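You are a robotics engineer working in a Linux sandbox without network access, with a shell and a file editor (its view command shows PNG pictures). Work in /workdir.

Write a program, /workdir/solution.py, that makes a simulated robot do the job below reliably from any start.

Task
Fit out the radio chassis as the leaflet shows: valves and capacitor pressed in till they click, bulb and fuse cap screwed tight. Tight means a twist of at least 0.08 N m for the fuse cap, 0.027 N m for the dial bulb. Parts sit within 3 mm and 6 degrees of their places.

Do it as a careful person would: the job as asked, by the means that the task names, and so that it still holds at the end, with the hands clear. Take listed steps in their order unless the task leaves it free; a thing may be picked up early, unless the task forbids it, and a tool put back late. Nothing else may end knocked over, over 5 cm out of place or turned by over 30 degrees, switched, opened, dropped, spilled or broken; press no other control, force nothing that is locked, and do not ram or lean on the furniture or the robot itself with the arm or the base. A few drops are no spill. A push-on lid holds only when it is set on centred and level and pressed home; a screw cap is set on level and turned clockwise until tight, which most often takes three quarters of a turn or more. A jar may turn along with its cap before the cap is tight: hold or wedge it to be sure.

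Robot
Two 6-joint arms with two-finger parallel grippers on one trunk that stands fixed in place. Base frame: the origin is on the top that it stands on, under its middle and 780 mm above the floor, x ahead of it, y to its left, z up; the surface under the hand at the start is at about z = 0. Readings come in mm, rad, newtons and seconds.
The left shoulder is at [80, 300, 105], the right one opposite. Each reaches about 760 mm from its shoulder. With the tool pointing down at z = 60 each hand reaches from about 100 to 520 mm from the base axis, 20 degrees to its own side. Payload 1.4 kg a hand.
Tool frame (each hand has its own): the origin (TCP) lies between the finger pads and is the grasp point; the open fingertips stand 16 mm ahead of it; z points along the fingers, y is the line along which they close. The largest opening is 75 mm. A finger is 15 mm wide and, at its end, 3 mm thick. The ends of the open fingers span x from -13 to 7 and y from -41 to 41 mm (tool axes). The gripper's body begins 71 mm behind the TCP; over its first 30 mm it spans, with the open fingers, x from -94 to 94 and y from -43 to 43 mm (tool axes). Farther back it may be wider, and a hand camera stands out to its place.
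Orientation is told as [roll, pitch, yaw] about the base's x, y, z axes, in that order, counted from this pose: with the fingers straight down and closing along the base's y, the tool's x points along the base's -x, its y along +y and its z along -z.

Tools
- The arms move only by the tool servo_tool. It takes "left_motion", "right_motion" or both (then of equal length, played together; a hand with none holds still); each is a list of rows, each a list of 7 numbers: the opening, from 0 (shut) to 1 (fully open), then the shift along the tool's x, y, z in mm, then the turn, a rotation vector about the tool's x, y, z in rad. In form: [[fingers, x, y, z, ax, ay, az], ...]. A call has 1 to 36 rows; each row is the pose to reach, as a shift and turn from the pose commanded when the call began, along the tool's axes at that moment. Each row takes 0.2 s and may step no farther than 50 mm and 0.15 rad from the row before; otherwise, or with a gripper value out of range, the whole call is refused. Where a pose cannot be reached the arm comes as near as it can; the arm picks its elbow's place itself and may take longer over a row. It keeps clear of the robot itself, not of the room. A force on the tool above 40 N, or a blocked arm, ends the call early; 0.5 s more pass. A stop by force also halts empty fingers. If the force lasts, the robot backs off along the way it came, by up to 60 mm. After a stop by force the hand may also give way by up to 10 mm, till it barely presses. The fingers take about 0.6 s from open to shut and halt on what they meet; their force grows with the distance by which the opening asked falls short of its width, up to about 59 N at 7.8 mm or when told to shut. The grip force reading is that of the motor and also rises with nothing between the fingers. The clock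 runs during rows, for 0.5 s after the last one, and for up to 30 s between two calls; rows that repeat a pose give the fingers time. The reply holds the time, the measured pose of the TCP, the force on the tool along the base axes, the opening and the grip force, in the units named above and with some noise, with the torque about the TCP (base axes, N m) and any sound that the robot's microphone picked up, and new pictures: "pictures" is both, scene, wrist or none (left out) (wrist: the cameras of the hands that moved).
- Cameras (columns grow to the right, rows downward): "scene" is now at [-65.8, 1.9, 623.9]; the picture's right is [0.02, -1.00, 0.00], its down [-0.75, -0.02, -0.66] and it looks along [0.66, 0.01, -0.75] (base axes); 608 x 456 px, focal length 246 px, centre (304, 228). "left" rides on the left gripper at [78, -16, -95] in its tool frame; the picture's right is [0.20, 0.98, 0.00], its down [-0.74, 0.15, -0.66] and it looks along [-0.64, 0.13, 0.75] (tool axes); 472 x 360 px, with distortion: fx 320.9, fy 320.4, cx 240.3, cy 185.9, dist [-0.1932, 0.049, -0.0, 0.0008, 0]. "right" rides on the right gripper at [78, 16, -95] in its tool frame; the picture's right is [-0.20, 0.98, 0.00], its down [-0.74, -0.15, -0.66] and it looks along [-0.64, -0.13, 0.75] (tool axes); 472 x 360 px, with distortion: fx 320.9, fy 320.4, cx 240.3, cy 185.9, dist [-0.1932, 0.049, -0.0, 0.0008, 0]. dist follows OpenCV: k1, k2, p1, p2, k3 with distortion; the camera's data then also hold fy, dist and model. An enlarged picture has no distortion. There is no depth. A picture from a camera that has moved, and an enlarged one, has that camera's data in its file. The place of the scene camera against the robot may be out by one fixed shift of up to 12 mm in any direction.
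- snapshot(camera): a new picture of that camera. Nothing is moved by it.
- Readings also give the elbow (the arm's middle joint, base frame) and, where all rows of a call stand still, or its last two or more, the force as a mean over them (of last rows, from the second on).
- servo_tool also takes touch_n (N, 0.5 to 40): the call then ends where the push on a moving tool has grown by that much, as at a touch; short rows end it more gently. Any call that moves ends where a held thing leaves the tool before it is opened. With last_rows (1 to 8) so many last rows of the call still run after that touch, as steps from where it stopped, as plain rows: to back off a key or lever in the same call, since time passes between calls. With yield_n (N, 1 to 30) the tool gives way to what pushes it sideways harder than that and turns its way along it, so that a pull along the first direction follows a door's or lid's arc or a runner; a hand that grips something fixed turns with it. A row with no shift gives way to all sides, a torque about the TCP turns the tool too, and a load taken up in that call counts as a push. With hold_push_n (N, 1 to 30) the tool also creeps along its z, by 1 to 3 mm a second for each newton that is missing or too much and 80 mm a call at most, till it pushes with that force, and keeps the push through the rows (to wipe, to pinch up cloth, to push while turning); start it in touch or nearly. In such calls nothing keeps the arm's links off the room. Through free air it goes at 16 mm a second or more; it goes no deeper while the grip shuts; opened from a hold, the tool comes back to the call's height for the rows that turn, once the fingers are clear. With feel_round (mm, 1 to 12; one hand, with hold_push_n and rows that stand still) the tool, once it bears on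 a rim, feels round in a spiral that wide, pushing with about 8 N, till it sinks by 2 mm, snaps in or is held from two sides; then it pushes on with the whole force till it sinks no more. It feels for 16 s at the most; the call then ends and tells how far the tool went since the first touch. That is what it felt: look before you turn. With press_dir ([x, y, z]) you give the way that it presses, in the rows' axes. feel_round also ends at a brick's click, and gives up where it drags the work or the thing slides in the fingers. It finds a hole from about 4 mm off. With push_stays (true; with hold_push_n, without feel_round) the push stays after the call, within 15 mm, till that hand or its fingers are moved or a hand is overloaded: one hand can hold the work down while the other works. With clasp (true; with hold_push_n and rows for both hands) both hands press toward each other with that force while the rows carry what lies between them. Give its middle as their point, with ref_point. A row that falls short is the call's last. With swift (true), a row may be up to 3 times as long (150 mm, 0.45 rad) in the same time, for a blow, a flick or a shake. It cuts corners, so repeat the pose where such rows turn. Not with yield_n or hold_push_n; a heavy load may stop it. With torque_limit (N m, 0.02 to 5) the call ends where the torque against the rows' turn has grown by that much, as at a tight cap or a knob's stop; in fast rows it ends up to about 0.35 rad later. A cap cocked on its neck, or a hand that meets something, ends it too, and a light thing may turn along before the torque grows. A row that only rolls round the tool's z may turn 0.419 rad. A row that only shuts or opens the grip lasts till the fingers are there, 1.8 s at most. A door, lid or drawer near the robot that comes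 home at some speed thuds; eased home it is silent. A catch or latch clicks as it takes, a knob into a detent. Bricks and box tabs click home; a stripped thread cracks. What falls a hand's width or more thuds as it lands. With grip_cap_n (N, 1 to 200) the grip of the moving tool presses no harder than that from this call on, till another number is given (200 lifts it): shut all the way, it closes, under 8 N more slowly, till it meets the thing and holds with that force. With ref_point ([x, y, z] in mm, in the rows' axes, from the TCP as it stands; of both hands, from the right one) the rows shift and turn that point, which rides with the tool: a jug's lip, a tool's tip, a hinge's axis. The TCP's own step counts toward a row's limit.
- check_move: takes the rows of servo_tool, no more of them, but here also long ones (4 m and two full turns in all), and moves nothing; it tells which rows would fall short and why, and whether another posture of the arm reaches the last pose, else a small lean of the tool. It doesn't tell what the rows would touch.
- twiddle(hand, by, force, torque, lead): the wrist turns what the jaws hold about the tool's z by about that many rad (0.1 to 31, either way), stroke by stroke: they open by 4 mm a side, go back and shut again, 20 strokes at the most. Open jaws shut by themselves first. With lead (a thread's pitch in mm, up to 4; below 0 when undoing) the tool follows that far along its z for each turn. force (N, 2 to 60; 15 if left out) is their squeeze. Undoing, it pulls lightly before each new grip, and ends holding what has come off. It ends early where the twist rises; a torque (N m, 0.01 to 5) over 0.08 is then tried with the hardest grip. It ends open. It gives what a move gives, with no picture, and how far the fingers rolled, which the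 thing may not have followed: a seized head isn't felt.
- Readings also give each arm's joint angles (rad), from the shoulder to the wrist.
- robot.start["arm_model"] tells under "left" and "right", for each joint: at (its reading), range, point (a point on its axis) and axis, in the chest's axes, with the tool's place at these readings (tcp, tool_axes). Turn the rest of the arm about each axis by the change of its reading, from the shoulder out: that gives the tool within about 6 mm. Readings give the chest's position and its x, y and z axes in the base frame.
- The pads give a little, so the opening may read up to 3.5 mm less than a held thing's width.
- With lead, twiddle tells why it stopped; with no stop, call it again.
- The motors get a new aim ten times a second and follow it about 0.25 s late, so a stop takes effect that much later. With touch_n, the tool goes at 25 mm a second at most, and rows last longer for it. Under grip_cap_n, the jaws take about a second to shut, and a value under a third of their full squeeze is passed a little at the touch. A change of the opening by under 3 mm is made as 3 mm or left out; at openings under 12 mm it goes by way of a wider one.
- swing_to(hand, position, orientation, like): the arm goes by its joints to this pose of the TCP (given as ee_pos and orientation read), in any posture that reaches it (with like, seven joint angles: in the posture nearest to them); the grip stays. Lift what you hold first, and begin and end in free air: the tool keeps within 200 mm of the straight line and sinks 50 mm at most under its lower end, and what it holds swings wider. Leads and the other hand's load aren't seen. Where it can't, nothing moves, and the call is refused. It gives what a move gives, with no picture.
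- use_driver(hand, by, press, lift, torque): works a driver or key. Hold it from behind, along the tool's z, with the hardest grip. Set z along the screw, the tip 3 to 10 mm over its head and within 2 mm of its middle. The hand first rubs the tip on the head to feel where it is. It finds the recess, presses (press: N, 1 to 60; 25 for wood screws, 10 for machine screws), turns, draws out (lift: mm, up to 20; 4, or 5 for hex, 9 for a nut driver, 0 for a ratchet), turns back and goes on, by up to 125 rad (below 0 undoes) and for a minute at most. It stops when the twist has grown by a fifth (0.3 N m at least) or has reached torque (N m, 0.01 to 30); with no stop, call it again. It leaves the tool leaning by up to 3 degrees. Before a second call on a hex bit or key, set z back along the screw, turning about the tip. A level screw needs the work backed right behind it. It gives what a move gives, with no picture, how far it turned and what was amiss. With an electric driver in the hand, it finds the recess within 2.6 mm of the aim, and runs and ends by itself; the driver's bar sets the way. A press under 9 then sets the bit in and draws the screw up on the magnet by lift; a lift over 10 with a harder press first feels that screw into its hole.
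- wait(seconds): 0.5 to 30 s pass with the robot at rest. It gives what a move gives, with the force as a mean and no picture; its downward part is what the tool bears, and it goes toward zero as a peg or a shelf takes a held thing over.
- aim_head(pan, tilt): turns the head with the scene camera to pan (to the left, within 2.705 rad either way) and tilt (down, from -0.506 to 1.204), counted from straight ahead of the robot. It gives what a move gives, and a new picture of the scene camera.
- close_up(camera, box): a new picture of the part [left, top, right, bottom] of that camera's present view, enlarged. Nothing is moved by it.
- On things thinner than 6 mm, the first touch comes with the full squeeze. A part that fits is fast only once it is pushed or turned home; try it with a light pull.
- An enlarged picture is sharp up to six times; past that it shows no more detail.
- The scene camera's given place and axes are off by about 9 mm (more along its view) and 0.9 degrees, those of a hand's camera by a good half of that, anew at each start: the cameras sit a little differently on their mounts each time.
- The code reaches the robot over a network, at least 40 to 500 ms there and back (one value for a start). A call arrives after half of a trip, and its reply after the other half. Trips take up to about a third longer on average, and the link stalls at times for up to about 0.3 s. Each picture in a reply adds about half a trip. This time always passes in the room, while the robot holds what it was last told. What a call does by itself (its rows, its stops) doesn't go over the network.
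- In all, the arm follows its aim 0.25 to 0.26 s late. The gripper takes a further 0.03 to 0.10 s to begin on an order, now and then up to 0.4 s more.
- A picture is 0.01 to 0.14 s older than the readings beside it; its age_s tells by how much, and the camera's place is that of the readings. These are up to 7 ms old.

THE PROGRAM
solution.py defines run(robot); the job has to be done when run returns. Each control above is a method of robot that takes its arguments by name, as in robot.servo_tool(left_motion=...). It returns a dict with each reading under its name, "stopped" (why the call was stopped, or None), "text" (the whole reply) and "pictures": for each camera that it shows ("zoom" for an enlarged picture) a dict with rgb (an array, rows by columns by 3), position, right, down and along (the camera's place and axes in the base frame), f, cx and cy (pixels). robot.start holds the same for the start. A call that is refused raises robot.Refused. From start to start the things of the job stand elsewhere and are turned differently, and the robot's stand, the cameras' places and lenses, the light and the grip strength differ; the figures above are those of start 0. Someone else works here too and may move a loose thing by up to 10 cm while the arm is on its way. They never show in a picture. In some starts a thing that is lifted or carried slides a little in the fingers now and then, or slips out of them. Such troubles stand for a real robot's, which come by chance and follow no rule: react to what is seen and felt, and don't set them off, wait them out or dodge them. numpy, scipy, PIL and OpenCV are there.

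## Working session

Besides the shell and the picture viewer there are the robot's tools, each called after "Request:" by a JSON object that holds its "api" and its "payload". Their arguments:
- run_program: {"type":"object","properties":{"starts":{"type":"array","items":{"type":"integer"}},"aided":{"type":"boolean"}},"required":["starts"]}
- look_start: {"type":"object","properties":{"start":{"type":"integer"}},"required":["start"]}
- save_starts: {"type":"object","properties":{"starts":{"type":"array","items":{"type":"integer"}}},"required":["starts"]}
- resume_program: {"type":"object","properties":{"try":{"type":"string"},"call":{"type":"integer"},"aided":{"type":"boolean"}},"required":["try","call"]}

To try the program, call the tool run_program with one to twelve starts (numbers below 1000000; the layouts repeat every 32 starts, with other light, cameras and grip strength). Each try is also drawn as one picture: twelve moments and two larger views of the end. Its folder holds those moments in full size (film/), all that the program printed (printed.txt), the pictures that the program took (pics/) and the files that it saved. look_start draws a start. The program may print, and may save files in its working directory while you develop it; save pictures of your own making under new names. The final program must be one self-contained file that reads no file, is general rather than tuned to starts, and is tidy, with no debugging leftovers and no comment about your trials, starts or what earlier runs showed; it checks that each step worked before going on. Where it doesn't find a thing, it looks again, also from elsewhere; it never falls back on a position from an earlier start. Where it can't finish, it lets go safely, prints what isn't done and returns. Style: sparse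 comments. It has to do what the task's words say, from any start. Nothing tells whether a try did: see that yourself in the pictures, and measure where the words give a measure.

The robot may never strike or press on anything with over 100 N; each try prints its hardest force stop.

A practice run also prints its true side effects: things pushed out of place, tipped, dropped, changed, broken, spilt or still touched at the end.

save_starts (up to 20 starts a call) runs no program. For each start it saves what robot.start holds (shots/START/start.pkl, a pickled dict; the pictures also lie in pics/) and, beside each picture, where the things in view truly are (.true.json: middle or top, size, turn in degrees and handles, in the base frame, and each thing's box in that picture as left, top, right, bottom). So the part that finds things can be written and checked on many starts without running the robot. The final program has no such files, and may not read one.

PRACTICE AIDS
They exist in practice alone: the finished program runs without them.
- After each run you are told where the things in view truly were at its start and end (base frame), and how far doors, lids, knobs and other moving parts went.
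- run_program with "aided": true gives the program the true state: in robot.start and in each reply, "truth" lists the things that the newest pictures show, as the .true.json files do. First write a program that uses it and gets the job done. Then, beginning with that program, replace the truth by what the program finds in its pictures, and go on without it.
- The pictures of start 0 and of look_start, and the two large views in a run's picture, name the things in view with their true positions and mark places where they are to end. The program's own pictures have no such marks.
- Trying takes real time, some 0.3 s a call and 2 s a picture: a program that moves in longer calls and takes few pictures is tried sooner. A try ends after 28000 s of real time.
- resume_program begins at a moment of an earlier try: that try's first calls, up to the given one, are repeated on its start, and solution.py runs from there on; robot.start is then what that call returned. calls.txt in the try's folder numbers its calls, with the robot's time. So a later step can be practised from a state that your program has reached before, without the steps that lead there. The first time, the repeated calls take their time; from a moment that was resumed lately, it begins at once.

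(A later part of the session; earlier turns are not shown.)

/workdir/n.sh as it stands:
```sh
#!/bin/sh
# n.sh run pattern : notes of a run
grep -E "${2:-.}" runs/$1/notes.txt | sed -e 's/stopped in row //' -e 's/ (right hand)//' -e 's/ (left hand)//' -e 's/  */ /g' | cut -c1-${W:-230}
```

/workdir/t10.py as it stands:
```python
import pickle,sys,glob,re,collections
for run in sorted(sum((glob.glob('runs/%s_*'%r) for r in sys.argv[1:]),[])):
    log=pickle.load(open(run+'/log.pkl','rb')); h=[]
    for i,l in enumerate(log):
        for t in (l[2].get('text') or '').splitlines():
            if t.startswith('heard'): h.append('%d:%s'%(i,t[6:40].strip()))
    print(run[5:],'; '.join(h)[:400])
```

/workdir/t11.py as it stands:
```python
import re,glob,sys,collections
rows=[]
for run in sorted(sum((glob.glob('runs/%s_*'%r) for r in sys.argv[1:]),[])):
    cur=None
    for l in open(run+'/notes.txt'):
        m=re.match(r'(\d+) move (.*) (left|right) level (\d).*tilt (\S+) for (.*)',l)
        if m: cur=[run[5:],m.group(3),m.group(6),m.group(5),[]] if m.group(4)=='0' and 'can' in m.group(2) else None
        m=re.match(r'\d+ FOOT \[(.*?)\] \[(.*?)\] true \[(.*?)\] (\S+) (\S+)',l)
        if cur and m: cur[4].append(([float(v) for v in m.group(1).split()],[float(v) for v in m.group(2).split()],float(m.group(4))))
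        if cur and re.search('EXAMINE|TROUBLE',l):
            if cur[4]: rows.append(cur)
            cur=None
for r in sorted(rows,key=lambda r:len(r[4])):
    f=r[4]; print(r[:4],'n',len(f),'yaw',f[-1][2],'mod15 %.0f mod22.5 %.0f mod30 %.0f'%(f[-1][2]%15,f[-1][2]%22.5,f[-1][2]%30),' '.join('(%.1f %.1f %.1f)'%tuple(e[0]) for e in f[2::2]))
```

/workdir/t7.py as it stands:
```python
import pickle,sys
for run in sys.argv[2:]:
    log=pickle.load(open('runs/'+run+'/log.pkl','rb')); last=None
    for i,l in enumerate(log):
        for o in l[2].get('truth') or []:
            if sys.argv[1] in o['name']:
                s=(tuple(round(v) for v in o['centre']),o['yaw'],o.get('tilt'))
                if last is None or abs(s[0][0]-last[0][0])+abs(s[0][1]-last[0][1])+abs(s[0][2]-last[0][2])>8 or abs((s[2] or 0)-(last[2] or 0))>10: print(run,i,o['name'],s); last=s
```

Request:
{"api": "run_program", "payload": {"starts": [69,70,71,72,73,75,76,79], "aided": true}}

```text
start 69: the program ran to its end; ended at 1546 s after 839 calls; force stops 0; side effects: none; picture: runs/023_start69/film.png
truly, at the start (base frame, mm): radio chassis middle [384.0, 20.0, 59.0], turned -90.0 degrees; screening can middle [390.0, 235.0, 44.0], turned -90.0 degrees; screening can middle [393.0, 428.0, 35.0], turned -179.0 degrees; screening can middle [390.0, -195.0, 44.0], turned -90.0 degrees; silver coil middle [220.0, 364.0, 28.0], turned 94.0 degrees; copper coil middle [427.0, -266.0, 37.0], turned -159.0 degrees; fuse cartridge middle [257.0, -165.0, 6.0], turned -89.0 degrees; small valve middle [229.0, 61.0, 11.0], turned -159.0 degrees; small valve middle [444.0, 351.0, 20.0], turned 103.0 degrees; small valve middle [278.0, 267.0, 20.0], turned 1.0 degrees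; large valve middle [465.0, 235.0, 55.0], turned -90.0 degrees; red valve middle [465.0, -195.0, 49.0], turned -90.0 degrees; blue capacitor middle [339.0, -215.0, 24.0], turned 116.0 degrees; fuse cap middle [295.0, -326.0, 24.0], turned 35.0 degrees; dial bulb middle [529.0, -241.0, 8.0], turned -99.0 degrees; rechargeable battery middle [300.0, -440.0, 25.0], turned -71.0 degrees
truly, at the end (base frame, mm): radio chassis middle [384.0, 20.0, 59.0], turned -90.0 degrees; screening can middle [350.0, 33.0, 92.0], turned -133.0 degrees; screening can middle [351.0, 145.0, 92.0], turned 131.0 degrees; screening can middle [350.0, -79.0, 92.0], turned -77.0 degrees; silver coil middle [350.0, 89.0, 85.0], turned -91.0 degrees; copper coil middle [350.0, -23.0, 85.0], turned -90.0 degrees; small valve middle [350.0, 145.0, 88.0], turned 95.0 degrees; large valve middle [430.0, 63.0, 103.0], turned -109.0 degrees; red valve middle [430.0, -57.0, 97.0], turned -94.0 degrees; blue capacitor middle [430.0, 2.0, 91.0], turned 24.0 degrees; fuse cap middle [435.0, -115.0, 84.0], turned 82.0 degrees; dial bulb middle [382.0, -125.0, 74.0], turned 151.0 degrees; rechargeable battery middle [300.0, -440.0, 25.0], turned -71.0 degrees; battery middle [240.0, -440.0, 25.0], turned -48.0 degrees; rechargeable battery middle [300.0, -485.0, 25.0], turned -180.0 degrees; battery middle [240.0, -485.0, 25.0], turned 161.0 degrees
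truly, parts that move: number wheel turns from 0 (shut) to 270 (open) degrees: 0 at the start, 0 to 0 on the way, 0 at the end; coin counter switch slides from 0 (shut) to 25 (open) mm: 0 at the start, 0 to 0 on the way, 0 at the end

start 70: the program ran to its end; ended at 1085 s after 471 calls; force stops 0; side effects: none; picture: runs/023_start70/film.png
truly, at the start (base frame, mm): radio chassis middle [384.0, 20.0, 59.0], turned -90.0 degrees; screening can middle [390.0, 235.0, 44.0], turned -90.0 degrees; screening can middle [439.0, 392.0, 44.0], turned 41.0 degrees; screening can middle [390.0, -195.0, 44.0], turned -90.0 degrees; silver coil middle [390.0, 441.0, 13.0], turned -20.0 degrees; copper coil middle [486.0, -282.0, 37.0], turned 143.0 degrees; fuse cartridge middle [315.0, -195.0, 27.0], turned -90.0 degrees; small valve middle [258.0, 174.0, 16.0], turned 142.0 degrees; small valve middle [352.0, 432.0, 11.0], turned -158.0 degrees; small valve middle [228.0, 388.0, 11.0], turned 65.0 degrees; large valve middle [465.0, 235.0, 55.0], turned -90.0 degrees; red valve middle [447.0, -178.0, 24.0], turned 105.0 degrees; blue capacitor middle [490.0, -230.0, 24.0], turned 104.0 degrees; fuse cap middle [356.0, -350.0, 24.0], turned 42.0 degrees; dial bulb middle [468.0, -346.0, 17.0], turned 111.0 degrees; rechargeable battery middle [300.0, -440.0, 25.0], turned -71.0 degrees
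truly, at the end (base frame, mm): radio chassis middle [384.0, 20.0, 59.0], turned -90.0 degrees; screening can middle [390.0, 235.0, 44.0], turned -90.0 degrees; screening can middle [439.0, 392.0, 44.0], turned 41.0 degrees; screening can middle [390.0, -195.0, 44.0], turned -90.0 degrees; silver coil middle [390.0, 441.0, 13.0], turned -20.0 degrees; copper coil middle [486.0, -282.0, 37.0], turned 143.0 degrees; fuse cartridge middle [315.0, -195.0, 27.0], turned -90.0 degrees; small valve middle [258.0, 174.0, 16.0], turned 142.0 degrees; small valve middle [352.0, 432.0, 11.0], turned -158.0 degrees; small valve middle [228.0, 388.0, 11.0], turned 65.0 degrees; large valve middle [465.0, 235.0, 55.0], turned -90.0 degrees; red valve middle [447.0, -178.0, 24.0], turned 105.0 degrees; blue capacitor middle [490.0, -230.0, 24.0], turned 104.0 degrees; fuse cap middle [356.0, -350.0, 24.0], turned 42.0 degrees; dial bulb middle [57.0, -41.0, 8.0], turned 121.0 degrees; rechargeable battery middle [300.0, -440.0, 25.0], turned -71.0 degrees
truly, parts that move: number wheel turns from 0 (shut) to 270 (open) degrees: 0 at the start, 0 to 0 on the way, 0 at the end; coin counter switch slides from 0 (shut) to 25 (open) mm: 0 at the start, 0 to 0 on the way, 0 at the end; embosser lever turns from 0 (shut) to 35 (open) degrees: -0 at the start, -0 to -0 on the way, -0 at the end
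Setback with the bulb: the bulb is not where it was
Setback with the bulb: no bulb was found
Setback with the bulb: no bulb was found
FAILED calls
not done bulb bulb
not done fuse fuse
not done fuse cap fuse
not done large valve large valve
not done capacitor capacitor
not done red valve red valve
not done small valve left
not done small valve middle
not done small valve right
not done screening can left
not done screening can middle
not done screening can right
not done copper coil copper coil
not done silver coil silver coil

start 71: the program ran to its end; ended at 1521 s after 882 calls; force stops 0; side effects: none; picture: runs/023_start71/film.png
truly, at the start (base frame, mm): radio chassis middle [384.0, 20.0, 59.0], turned -90.0 degrees; screening can middle [374.0, 237.0, 44.0], turned 145.0 degrees; screening can middle [350.0, -195.0, 44.0], turned 105.0 degrees; silver coil middle [548.0, 345.0, 13.0], turned -134.0 degrees; copper coil middle [462.0, -386.0, 28.0], turned 78.0 degrees; fuse cartridge middle [292.0, -178.0, 27.0], turned -6.0 degrees; small valve middle [246.0, 136.0, 11.0], turned -159.0 degrees; small valve middle [327.0, 420.0, 11.0], turned 72.0 degrees; small valve middle [487.0, 452.0, 11.0], turned 72.0 degrees; large valve middle [465.0, 235.0, 55.0], turned -90.0 degrees; red valve middle [412.0, -194.0, 24.0], turned 160.0 degrees; blue capacitor middle [499.0, -303.0, 24.0], turned 108.0 degrees; fuse cap middle [353.0, -325.0, 24.0], turned 3.0 degrees; dial bulb middle [262.0, -382.0, 8.0], turned -113.0 degrees; rechargeable battery middle [300.0, -440.0, 25.0], turned -71.0 degrees; number wheel middle [505.0, -470.0, 52.0], turned to 0.0 degrees (shut 0.0, open 270.0)
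truly, at the end (base frame, mm): radio chassis middle [383.0, 20.0, 59.0], turned -90.0 degrees; screening can middle [351.0, 146.0, 92.0], turned 121.0 degrees; screening can middle [350.0, 34.0, 92.0], turned -1.0 degrees; screening can middle [349.0, -78.0, 92.0], turned 126.0 degrees; silver coil middle [350.0, 89.0, 85.0], turned -90.0 degrees; copper coil middle [350.0, -22.0, 85.0], turned 180.0 degrees; small valve middle [350.0, 34.0, 88.0], turned 91.0 degrees; small valve middle [350.0, 146.0, 88.0], turned 11.0 degrees; large valve middle [430.0, 63.0, 103.0], turned -112.0 degrees; red valve middle [430.0, -57.0, 97.0], turned -133.0 degrees; blue capacitor middle [430.0, 2.0, 91.0], turned 35.0 degrees; fuse cap middle [434.0, -115.0, 84.0], turned 43.0 degrees; dial bulb middle [381.0, -125.0, 74.0], turned 151.0 degrees; rechargeable battery middle [300.0, -440.0, 25.0], turned -71.0 degrees; battery middle [240.0, -440.0, 25.0], turned -48.0 degrees; rechargeable battery middle [300.0, -485.0, 25.0], turned -180.0 degrees
truly, parts that move: number wheel turns from 0 (shut) to 270 (open) degrees: 0 at the start, 0 to 0 on the way, 0 at the end; coin counter switch slides from 0 (shut) to 25 (open) mm: 0 at the start, 0 to 0 on the way, 0 at the end
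Setback with the small valve: the small valve is not where it was

start 72: the program ran to its end; ended at 1449 s after 854 calls; force stops 0; side effects: none; picture: runs/023_start72/film.png
truly, at the start (base frame, mm): radio chassis middle [384.0, 20.0, 59.0], turned -90.0 degrees; screening can middle [390.0, 235.0, 44.0], turned -90.0 degrees; screening can middle [254.0, 266.0, 35.0], turned -127.0 degrees; screening can middle [360.0, -191.0, 44.0], turned 92.0 degrees; silver coil middle [357.0, 426.0, 28.0], turned -115.0 degrees; copper coil middle [485.0, -313.0, 37.0], turned -175.0 degrees; fuse cartridge middle [291.0, -196.0, 27.0], turned -75.0 degrees; small valve middle [258.0, 118.0, 15.0], turned 155.0 degrees; small valve middle [238.0, 365.0, 11.0], turned -160.0 degrees; small valve middle [311.0, 390.0, 19.0], turned 4.0 degrees; large valve middle [465.0, 235.0, 55.0], turned -90.0 degrees; red valve middle [465.0, -195.0, 49.0], turned -90.0 degrees; blue capacitor middle [449.0, -392.0, 15.0], turned -36.0 degrees; fuse cap middle [290.0, -330.0, 24.0], turned -78.0 degrees; rechargeable battery middle [300.0, -440.0, 25.0], turned -71.0 degrees; number wheel middle [505.0, -470.0, 52.0], turned to 0.0 degrees (shut 0.0, open 270.0)
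truly, at the end (base frame, mm): radio chassis middle [384.0, 20.0, 59.0], turned -90.0 degrees; screening can middle [351.0, 145.0, 92.0], turned -105.0 degrees; screening can middle [350.0, 32.0, 92.0], turned -179.0 degrees; screening can middle [350.0, -79.0, 92.0], turned 102.0 degrees; silver coil middle [351.0, 88.0, 85.0], turned 90.0 degrees; copper coil middle [351.0, -24.0, 85.0], turned -90.0 degrees; small valve middle [351.0, 145.0, 88.0], turned 82.0 degrees; large valve middle [431.0, 63.0, 103.0], turned -103.0 degrees; red valve middle [431.0, -57.0, 97.0], turned -82.0 degrees; blue capacitor middle [431.0, 2.0, 91.0], turned -150.0 degrees; fuse cap middle [436.0, -115.0, 84.0], turned -42.0 degrees; dial bulb middle [383.0, -125.0, 74.0], turned 148.0 degrees; rechargeable battery middle [300.0, -440.0, 25.0], turned -71.0 degrees; battery middle [240.0, -440.0, 25.0], turned -48.0 degrees; rechargeable battery middle [300.0, -485.0, 25.0], turned -180.0 degrees; battery middle [240.0, -485.0, 25.0], turned 161.0 degrees
truly, parts that move: number wheel turns from 0 (shut) to 270 (open) degrees: 0 at the start, 0 to 0 on the way, 0 at the end; coin counter switch slides from 0 (shut) to 25 (open) mm: 0 at the start, 0 to 0 on the way, 0 at the end

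start 73: the program ran to its end; ended at 1744 s after 887 calls; force stops 0; side effects: none; picture: runs/023_start73/film.png
truly, at the start (base frame, mm): radio chassis middle [384.0, -30.0, 59.0], turned -90.0 degrees; screening can middle [366.0, 171.0, 44.0], turned 151.0 degrees; screening can middle [292.0, 212.0, 44.0], turned 168.0 degrees; screening can middle [402.0, -228.0, 44.0], turned -117.0 degrees; silver coil middle [447.0, 289.0, 37.0], turned 161.0 degrees; copper coil middle [556.0, -318.0, 13.0], turned -178.0 degrees; fuse cartridge middle [260.0, -169.0, 18.0], turned -18.0 degrees; small valve middle [279.0, 157.0, 20.0], turned -61.0 degrees; small valve middle [226.0, 356.0, 11.0], turned -105.0 degrees; small valve middle [257.0, 293.0, 11.0], turned -174.0 degrees; large valve middle [465.0, 185.0, 55.0], turned -90.0 degrees; red valve middle [465.0, -245.0, 49.0], turned -90.0 degrees; blue capacitor middle [416.0, -304.0, 24.0], turned 5.0 degrees; fuse cap middle [306.0, -434.0, 13.0], turned -178.0 degrees; dial bulb middle [450.0, -381.0, 17.0], turned 123.0 degrees; number wheel middle [505.0, -520.0, 52.0], turned to 0.0 degrees (shut 0.0, open 270.0)
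truly, at the end (base frame, mm): radio chassis middle [384.0, -30.0, 59.0], turned -90.0 degrees; screening can middle [351.0, -17.0, 92.0], turned 121.0 degrees; screening can middle [351.0, 95.0, 92.0], turned 162.0 degrees; screening can middle [351.0, -129.0, 92.0], turned -169.0 degrees; silver coil middle [351.0, 39.0, 85.0], turned 90.0 degrees; copper coil middle [351.0, -73.0, 85.0], turned 0.0 degrees; large valve middle [431.0, 13.0, 103.0], turned -112.0 degrees; red valve middle [431.0, -107.0, 97.0], turned -82.0 degrees; blue capacitor middle [431.0, -48.0, 91.0], turned -95.0 degrees; fuse cap middle [436.0, -165.0, 84.0], turned -4.0 degrees; dial bulb middle [383.0, -175.0, 74.0], turned 140.0 degrees; rechargeable battery middle [300.0, -490.0, 25.0], turned -71.0 degrees; battery middle [240.0, -490.0, 25.0], turned -48.0 degrees; rechargeable battery middle [300.0, -535.0, 25.0], turned -180.0 degrees; battery middle [240.0, -535.0, 25.0], turned 161.0 degrees; battery middle [300.0, -580.0, 25.0], turned -157.0 degrees
truly, parts that move: number wheel turns from 0 (shut) to 270 (open) degrees: 0 at the start, 0 to 0 on the way, 0 at the end; coin counter switch slides from 0 (shut) to 25 (open) mm: 0 at the start, 0 to 0 on the way, 0 at the end

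start 75: the program ran to its end; ended at 1951 s after 922 calls; force stops 0; side effects: none; picture: runs/023_start75/film.png
truly, at the start (base frame, mm): radio chassis middle [384.0, -80.0, 59.0], turned -90.0 degrees; screening can middle [402.0, 124.0, 44.0], turned 84.0 degrees; screening can middle [541.0, 217.0, 16.0], turned 88.0 degrees; screening can middle [370.0, -296.0, 44.0], turned -140.0 degrees; silver coil middle [271.0, 386.0, 28.0], turned 153.0 degrees; fuse cartridge middle [315.0, -295.0, 27.0], turned -90.0 degrees; small valve middle [207.0, 96.0, 11.0], turned 15.0 degrees; small valve middle [293.0, 365.0, 11.0], turned 133.0 degrees; small valve middle [262.0, 231.0, 16.0], turned 162.0 degrees; large valve middle [465.0, 135.0, 55.0], turned -90.0 degrees; red valve middle [465.0, -295.0, 49.0], turned -90.0 degrees; blue capacitor middle [432.0, -376.0, 24.0], turned 21.0 degrees; fuse cap middle [342.0, -485.0, 13.0], turned -172.0 degrees; dial bulb middle [242.0, -397.0, 8.0], turned 126.0 degrees; radio board middle [390.0, -80.0, 9.0], turned -90.0 degrees; radio leaflet middle [605.0, -80.0, 133.0], turned -90.0 degrees
truly, at the end (base frame, mm): radio chassis middle [384.0, -80.0, 59.0], turned -90.0 degrees; screening can middle [351.0, 45.0, 92.0], turned 103.0 degrees; screening can middle [351.0, -179.0, 92.0], turned -151.0 degrees; screening can middle [351.0, -67.0, 92.0], turned -108.0 degrees; silver coil middle [351.0, -11.0, 85.0], turned 0.0 degrees; copper coil middle [351.0, -123.0, 85.0], turned 0.0 degrees; small valve middle [351.0, -179.0, 88.0], turned 74.0 degrees; large valve middle [431.0, -37.0, 103.0], turned -110.0 degrees; red valve middle [431.0, -157.0, 97.0], turned -82.0 degrees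; blue capacitor middle [431.0, -98.0, 91.0], turned 30.0 degrees; fuse cap middle [436.0, -215.0, 84.0], turned 169.0 degrees; dial bulb middle [383.0, -225.0, 74.0], turned 162.0 degrees; battery middle [240.0, -540.0, 25.0], turned -48.0 degrees; rechargeable battery middle [300.0, -540.0, 25.0], turned -71.0 degrees; battery middle [240.0, -585.0, 25.0], turned 161.0 degrees; rechargeable battery middle [300.0, -585.0, 25.0], turned -180.0 degrees
truly, parts that move: number wheel turns from 0 (shut) to 270 (open) degrees: 0 at the start, 0 to 0 on the way, 0 at the end; coin counter switch slides from 0 (shut) to 25 (open) mm: 0 at the start, 0 to 0 on the way, 0 at the end

start 76: the program ran to its end; ended at 1919 s after 896 calls; force stops 0; side effects: none; picture: runs/023_start76/film.png
truly, at the start (base frame, mm): radio chassis middle [384.0, 20.0, 59.0], turned -90.0 degrees; screening can middle [369.0, 217.0, 44.0], turned -105.0 degrees; screening can middle [390.0, -195.0, 44.0], turned -90.0 degrees; copper coil middle [559.0, -274.0, 13.0], turned -103.0 degrees; fuse cartridge middle [285.0, -180.0, 27.0], turned -154.0 degrees; small valve middle [165.0, 22.0, 11.0], turned 39.0 degrees; small valve middle [436.0, 468.0, 11.0], turned 102.0 degrees; small valve middle [311.0, 322.0, 20.0], turned 36.0 degrees; large valve middle [465.0, 235.0, 55.0], turned -90.0 degrees; red valve middle [465.0, -195.0, 49.0], turned -90.0 degrees; blue capacitor middle [366.0, -267.0, 24.0], turned -30.0 degrees; fuse cap middle [383.0, -316.0, 24.0], turned -100.0 degrees; dial bulb middle [477.0, -322.0, 17.0], turned 79.0 degrees; rechargeable battery middle [300.0, -440.0, 25.0], turned -71.0 degrees; number wheel middle [505.0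, -470.0, 52.0], turned to 0.0 degrees (shut 0.0, open 270.0); label embosser middle [527.0, -478.0, 43.0], turned -90.0 degrees
truly, at the end (base frame, mm): radio chassis middle [384.0, 20.0, 59.0], turned -90.0 degrees; screening can middle [350.0, -79.0, 92.0], turned -69.0 degrees; screening can middle [350.0, 146.0, 92.0], turned -88.0 degrees; screening can middle [351.0, 34.0, 92.0], turned -69.0 degrees; silver coil middle [350.0, 89.0, 85.0], turned 180.0 degrees; copper coil middle [350.0, -22.0, 85.0], turned 90.0 degrees; small valve middle [350.0, 33.0, 88.0], turned 116.0 degrees; large valve middle [430.0, 63.0, 103.0], turned -109.0 degrees; red valve middle [430.0, -57.0, 97.0], turned -81.0 degrees; blue capacitor middle [430.0, 2.0, 91.0], turned 164.0 degrees; fuse cap middle [435.0, -115.0, 84.0], turned -43.0 degrees; dial bulb middle [382.0, -125.0, 74.0], turned 171.0 degrees; battery middle [240.0, -440.0, 25.0], turned -48.0 degrees; rechargeable battery middle [300.0, -440.0, 25.0], turned -71.0 degrees; battery middle [240.0, -485.0, 25.0], turned 161.0 degrees; rechargeable battery middle [300.0, -485.0, 25.0], turned -180.0 degrees
truly, parts that move: number wheel turns from 0 (shut) to 270 (open) degrees: 0 at the start, 0 to 0 on the way, 0 at the end; coin counter switch slides from 0 (shut) to 25 (open) mm: 0 at the start, 0 to 0 on the way, 0 at the end
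Setback with the capacitor: the capacitor is not where it was

start 79: the program ran to its end; ended at 1870 s after 890 calls; force stops 0; side effects: none; picture: runs/023_start79/film.png
truly, at the start (base frame, mm): radio chassis middle [384.0, -80.0, 59.0], turned -90.0 degrees; screening can middle [390.0, 135.0, 44.0], turned -90.0 degrees; screening can middle [428.0, 228.0, 44.0], turned -102.0 degrees; screening can middle [405.0, -292.0, 44.0], turned 28.0 degrees; silver coil middle [238.0, 369.0, 28.0], turned 151.0 degrees; fuse cartridge middle [315.0, -295.0, 27.0], turned -90.0 degrees; small valve middle [299.0, 127.0, 20.0], turned 150.0 degrees; small valve middle [486.0, 182.0, 20.0], turned -51.0 degrees; small valve middle [383.0, 330.0, 11.0], turned 114.0 degrees; large valve middle [465.0, 135.0, 55.0], turned -90.0 degrees; red valve middle [465.0, -295.0, 49.0], turned -90.0 degrees; blue capacitor middle [456.0, -446.0, 24.0], turned 75.0 degrees; dial bulb middle [346.0, -339.0, 17.0], turned 22.0 degrees; radio board middle [390.0, -80.0, 9.0], turned -90.0 degrees; radio leaflet middle [605.0, -80.0, 133.0], turned -90.0 degrees; number wheel middle [505.0, -570.0, 52.0], turned to 0.0 degrees (shut 0.0, open 270.0)
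truly, at the end (base frame, mm): radio chassis middle [384.0, -80.0, 59.0], turned -90.0 degrees; screening can middle [349.0, -179.0, 92.0], turned -94.0 degrees; screening can middle [350.0, 45.0, 92.0], turned -136.0 degrees; screening can middle [351.0, -67.0, 92.0], turned 64.0 degrees; silver coil middle [351.0, -11.0, 85.0], turned 1.0 degrees; copper coil middle [350.0, -123.0, 85.0], turned -90.0 degrees; small valve middle [350.0, -179.0, 88.0], turned -122.0 degrees; small valve middle [350.0, -67.0, 88.0], turned -124.0 degrees; large valve middle [430.0, -37.0, 103.0], turned -117.0 degrees; red valve middle [430.0, -157.0, 97.0], turned -78.0 degrees; blue capacitor middle [430.0, -98.0, 91.0], turned -157.0 degrees; fuse cap middle [435.0, -215.0, 84.0], turned 29.0 degrees; dial bulb middle [382.0, -225.0, 74.0], turned 88.0 degrees; rechargeable battery middle [300.0, -540.0, 25.0], turned -71.0 degrees; battery middle [240.0, -540.0, 25.0], turned -48.0 degrees; rechargeable battery middle [300.0, -585.0, 25.0], turned -180.0 degrees
truly, parts that move: number wheel turns from 0 (shut) to 270 (open) degrees: 0 at the start, 0 to 0 on the way, 0 at the end; coin counter switch slides from 0 (shut) to 25 (open) mm: 0 at the start, 0 to 0 on the way, 0 at the end
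Setback with the capacitor: the capacitor is not where it was
```

```bash
cd /workdir && W=220 ./n.sh 023_start70 . | awk '$1>=80' | cut -c1-230 | head -50; ./py t7.py bulb 023_start70 | head -20; ./py t10.py 023
```

```text
87 survey 14 copper coil 0.07 [ 96. -302. 37.] [-0. -0. 1.]; bulb 0.09 [ 78. -366. 17.] [ 0.9 0.4 -0. ]; silver coil 0.05 [ -0. 422. 14.] [0.3 0.9 0. ]; capacitor 0.02 [ 100. -251. 24.] [-1. -0.3 0. ]; large valve -0.02 
89 move bulb right level 2 cost 9.0 tilt 110 for bulb
91 flip -38.31
91 confirm bulb 0.9 78 moved [-1.83 0.33 -0.99] 1.21
93 at [ 0.04 0.83 -1.04] | F [-6.4, -0.2, 1.0] M [0.03, -0.01, 0.02] o 26.4 g 0 
96 hold 0.79 61 slid [-1.05 -0.02 -1.12] 0.48 | F [1.3, -0.6, -2.4] M [-0.05, -0.04, 0.01] o 14.6 g 22 
99 hold 0.81 57 slid [ 0.13 0.07 -0.3 ] 0.21 | F [-0.4, -4.8, -1.2] M [0.03, 0.06, 0.04] o 14.6 g 21 
102 down [-0.02 0.3 3.41] [ 0.71 0.71 -0. ] | F [0.4, -0.5, 5.2] M [0.01, 0.07, 0.0] o 14.6 g 21 
104 move bulb left level 1 cost 4.4 tilt 70 for bulb
107 flip -0.17
107 confirm bulb 0.03 60 moved [ 0.09 -0.67 0.11] 0.35
107 TROUBLE the bulb is not where it was
147 INCOMPLETE 13
186 INCOMPLETE 13
227 INCOMPLETE 13
227 survey 13 copper coil 0.07 [ 96. -302. 37.] [-0. 0. 1.]; capacitor 0.03 [ 100. -251. 24.] [-1. -0.3 -0. ]; silver coil 0.04 [ -1. 422. 14.] [ 0.3 0.9 -0. ]; large valve -0.02 [ 75. 216. 56.] [0. 0. 1.]; screening can
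229 TROUBLE no bulb was found
268 INCOMPLETE 13
307 INCOMPLETE 13
348 INCOMPLETE 13
348 survey 13 copper coil 0.07 [ 96. -302. 37.] [-0. 0. 1.]; large valve -0.01 [ 75. 216. 55.] [0. 0. 1.]; capacitor 0.02 [ 101. -251. 24.] [-1. -0.3 -0. ]; silver coil 0.04 [ -1. 422. 14.] [ 0.3 0.9 -0. ]; small valve 0
350 TROUBLE no bulb was found
389 INCOMPLETE 13
428 INCOMPLETE 13
469 INCOMPLETE 13
469 survey 13 copper coil 0.07 [ 96. -302. 37.] [-0. 0. 1.]; silver coil 0.04 [ -1. 422. 14.] [ 0.3 0.9 -0. ]; large valve -0.02 [ 75. 216. 55.] [0. 0. 1.]; capacitor 0.02 [ 100. -251. 24.] [-1. -0.3 -0. ]; screening can
471 FAILED calls
471 END t 1063 real 1743 cpu 367 MB 365
023_start70 0 dial bulb ((468, -346, 17), 111.0, 90)
023_start70 95 dial bulb ((469, -347, 44), -68.0, 90)
023_start70 97 dial bulb ((379, -121, 117), -132.0, 83)
023_start70 98 dial bulb ((153, -14, 34), 122.0, 90)
023_start70 100 dial bulb ((154, -11, 18), 119.0, 91)
023_start70 101 dial bulb ((154, -12, 10), 117.0, 91)
023_start70 106 dial bulb ((101, -34, 8), 126.0, 90)
023_start70 107 dial bulb ((83, -33, 8), 124.0, 90)
023_start70 108 dial bulb ((57, -41, 8), 121.0, 90)
023_start69 401:snap; 466:snap; 500:snap; 552:snap; 604:snap; 669:snap
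023_start70 
023_start71 367:snap; 433:snap; 482:snap; 575:snap; 626:snap; 677:snap
023_start72 373:snap; 441:snap; 475:snap; 525:snap; 590:snap; 657:snap
023_start73 407:snap; 461:snap; 495:snap; 544:snap; 596:snap; 648:snap
023_start75 395:snap; 462:snap; 496:snap; 546:snap; 612:snap; 694:snap
023_start76 352:snap; 447:snap; 481:snap; 532:snap; 600:snap; 672:snap
023_start79 366:snap; 478:snap; 512:snap; 563:snap; 635:snap; 701:snap
```

```bash
cd /workdir && for s in 69 71 72 73 75 76 79; do echo "== $s: $(grep -c ' move ' runs/023_start$s/notes.txt) moves: $(grep ' move ' runs/023_start$s/notes.txt | sed -E 's/^[0-9]+ move (.*) (left|right) level ([0-9]).*/\1:\3/' | sed -e 's/screening //;s/small valve/sv/;s/ valve//;s/ coil//;s/fuse cap/cap/' | tr '\n' ' ')"; W=160 ./n.sh 023_start$s 'TROUBLE|FAILED|END|NOT HOME|changed|missed|Trace|Error|INCOMPLETE|TURNED'; done; ./py t11.py 023 | cut -c1-170 | tail -9; cat runs/023_*/notes.txt | grep inspect | sed -E 's/^[0-9]+ inspect //' | awk '{for(i=1;i<=NF;i++) if($i ~ /^0\.[0-9]+$/){print $i, $1, $2; break}}' | sort -n | head -8
```

```text
== 69: 24 moves: bulb:2 bulb:1 bulb:1 bulb:0 fuse:1 fuse:0 cap:0 large:0 capacitor:2 capacitor:1 capacitor:0 red:0 sv:1 sv:0 sv:1 sv:0 sv:2 sv:1 sv:0 can:0 can:0 can:0 copper:0 silver:0 
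839 END t 1545 real 3149 cpu 253 MB 306
== 71: 24 moves: bulb:1 bulb:0 fuse:0 cap:0 large:0 capacitor:2 capacitor:1 capacitor:0 red:1 red:0 sv:1 sv:1 sv:0 sv:1 sv:0 sv:1 sv:0 can:0 can:0 can:0 copper:0 silver:2 silver:1 silver:0 
493 TROUBLE the small valve is not where it was
882 END t 1520 real 3059 cpu 272 MB 316
== 72: 23 moves: bulb:2 bulb:1 bulb:0 fuse:0 cap:0 large:0 capacitor:2 capacitor:1 capacitor:0 red:0 sv:1 sv:0 sv:2 sv:1 sv:0 sv:2 sv:1 sv:0 can:0 can:0 can:0 copper:0 silver:0 
854 END t 1448 real 2944 cpu 253 MB 303
== 73: 24 moves: bulb:2 bulb:1 bulb:0 fuse:0 cap:2 cap:1 cap:0 large:0 capacitor:1 capacitor:0 red:0 sv:1 sv:0 sv:1 sv:0 sv:1 sv:0 can:0 can:0 can:0 copper:2 copper:1 copper:0 silver:0 
249 ends TURNED OVER
887 END t 1742 real 3485 cpu 255 MB 304
== 75: 29 moves: bulb:1 bulb:0 fuse:0 cap:2 cap:1 cap:1 cap:0 large:0 capacitor:2 capacitor:1 capacitor:0 red:0 sv:1 sv:0 sv:2 sv:1 sv:0 silver:1 sv:2 sv:1 sv:0 can:0 can:0 can:2 can:1 can:0 copper:1 copper:0 silver:0 
230 ends TURNED OVER
922 END t 1948 real 3669 cpu 269 MB 309
== 76: 25 moves: bulb:1 bulb:0 fuse:0 cap:0 large:0 capacitor:1 capacitor:1 capacitor:0 red:0 sv:1 sv:0 sv:2 sv:1 sv:1 sv:0 sv:2 sv:1 sv:0 can:0 can:0 can:0 copper:2 copper:1 copper:0 silver:0 
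363 TROUBLE the capacitor is not where it was
896 END t 1916 real 3587 cpu 280 MB 318
== 79: 23 moves: bulb:1 bulb:0 fuse:0 cap:0 large:0 capacitor:1 capacitor:2 capacitor:1 capacitor:0 red:0 sv:1 sv:0 sv:2 sv:1 sv:0 sv:2 sv:1 sv:0 can:0 can:0 can:0 copper:0 silver:0 
377 TROUBLE the capacitor is not where it was
890 END t 1868 real 3627 cpu 278 MB 318
['023_start76', 'right', 'middle', '30'] n 4 yaw -69.0 mod15 6 mod22.5 21 mod30 21 (-0.9 -1.1 3.0)
['023_start79', 'left', 'left', '20'] n 4 yaw -136.0 mod15 14 mod22.5 22 mod30 14 (-0.9 -0.0 5.1)
['023_start79', 'right', 'middle', '20'] n 4 yaw 64.0 mod15 4 mod22.5 19 mod30 4 (-0.5 -0.6 3.5)
['023_start72', 'left', 'left', '20'] n 6 yaw -106.0 mod15 14 mod22.5 6 mod30 14 (0.7 -0.4 9.2) (-1.0 -0.1 3.1)
['023_start75', 'right', 'right', '20'] n 6 yaw -151.0 mod15 14 mod22.5 6 mod30 29 (1.7 -0.2 9.1) (-1.0 -1.0 2.2)
['023_start72', 'right', 'right', '20'] n 8 yaw 101.0 mod15 11 mod22.5 11 mod30 11 (0.8 -3.1 9.3) (0.3 3.9 9.3) (-0.8 -0.8 5.7)
['023_start73', 'right', 'right', '30'] n 8 yaw -169.0 mod15 11 mod22.5 11 mod30 11 (2.9 1.3 8.9) (2.0 -2.5 9.3) (-1.2 -0.0 4.1)
['023_start76', 'left', 'right', '40'] n 8 yaw -70.0 mod15 5 mod22.5 20 mod30 20 (2.4 -1.3 8.9) (-1.6 -3.0 9.3) (-0.8 1.2 2.5)
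['023_start79', 'right', 'right', '30'] n 8 yaw -94.0 mod15 11 mod22.5 18 mod30 26 (1.8 0.9 9.1) (3.3 0.0 9.4) (-1.2 0.2 4.8)
0.6 screening can
0.61 screening can
0.63 screening can
0.63 small valve
0.63 small valve
0.64 small valve
0.67 small valve
0.67 small valve
```

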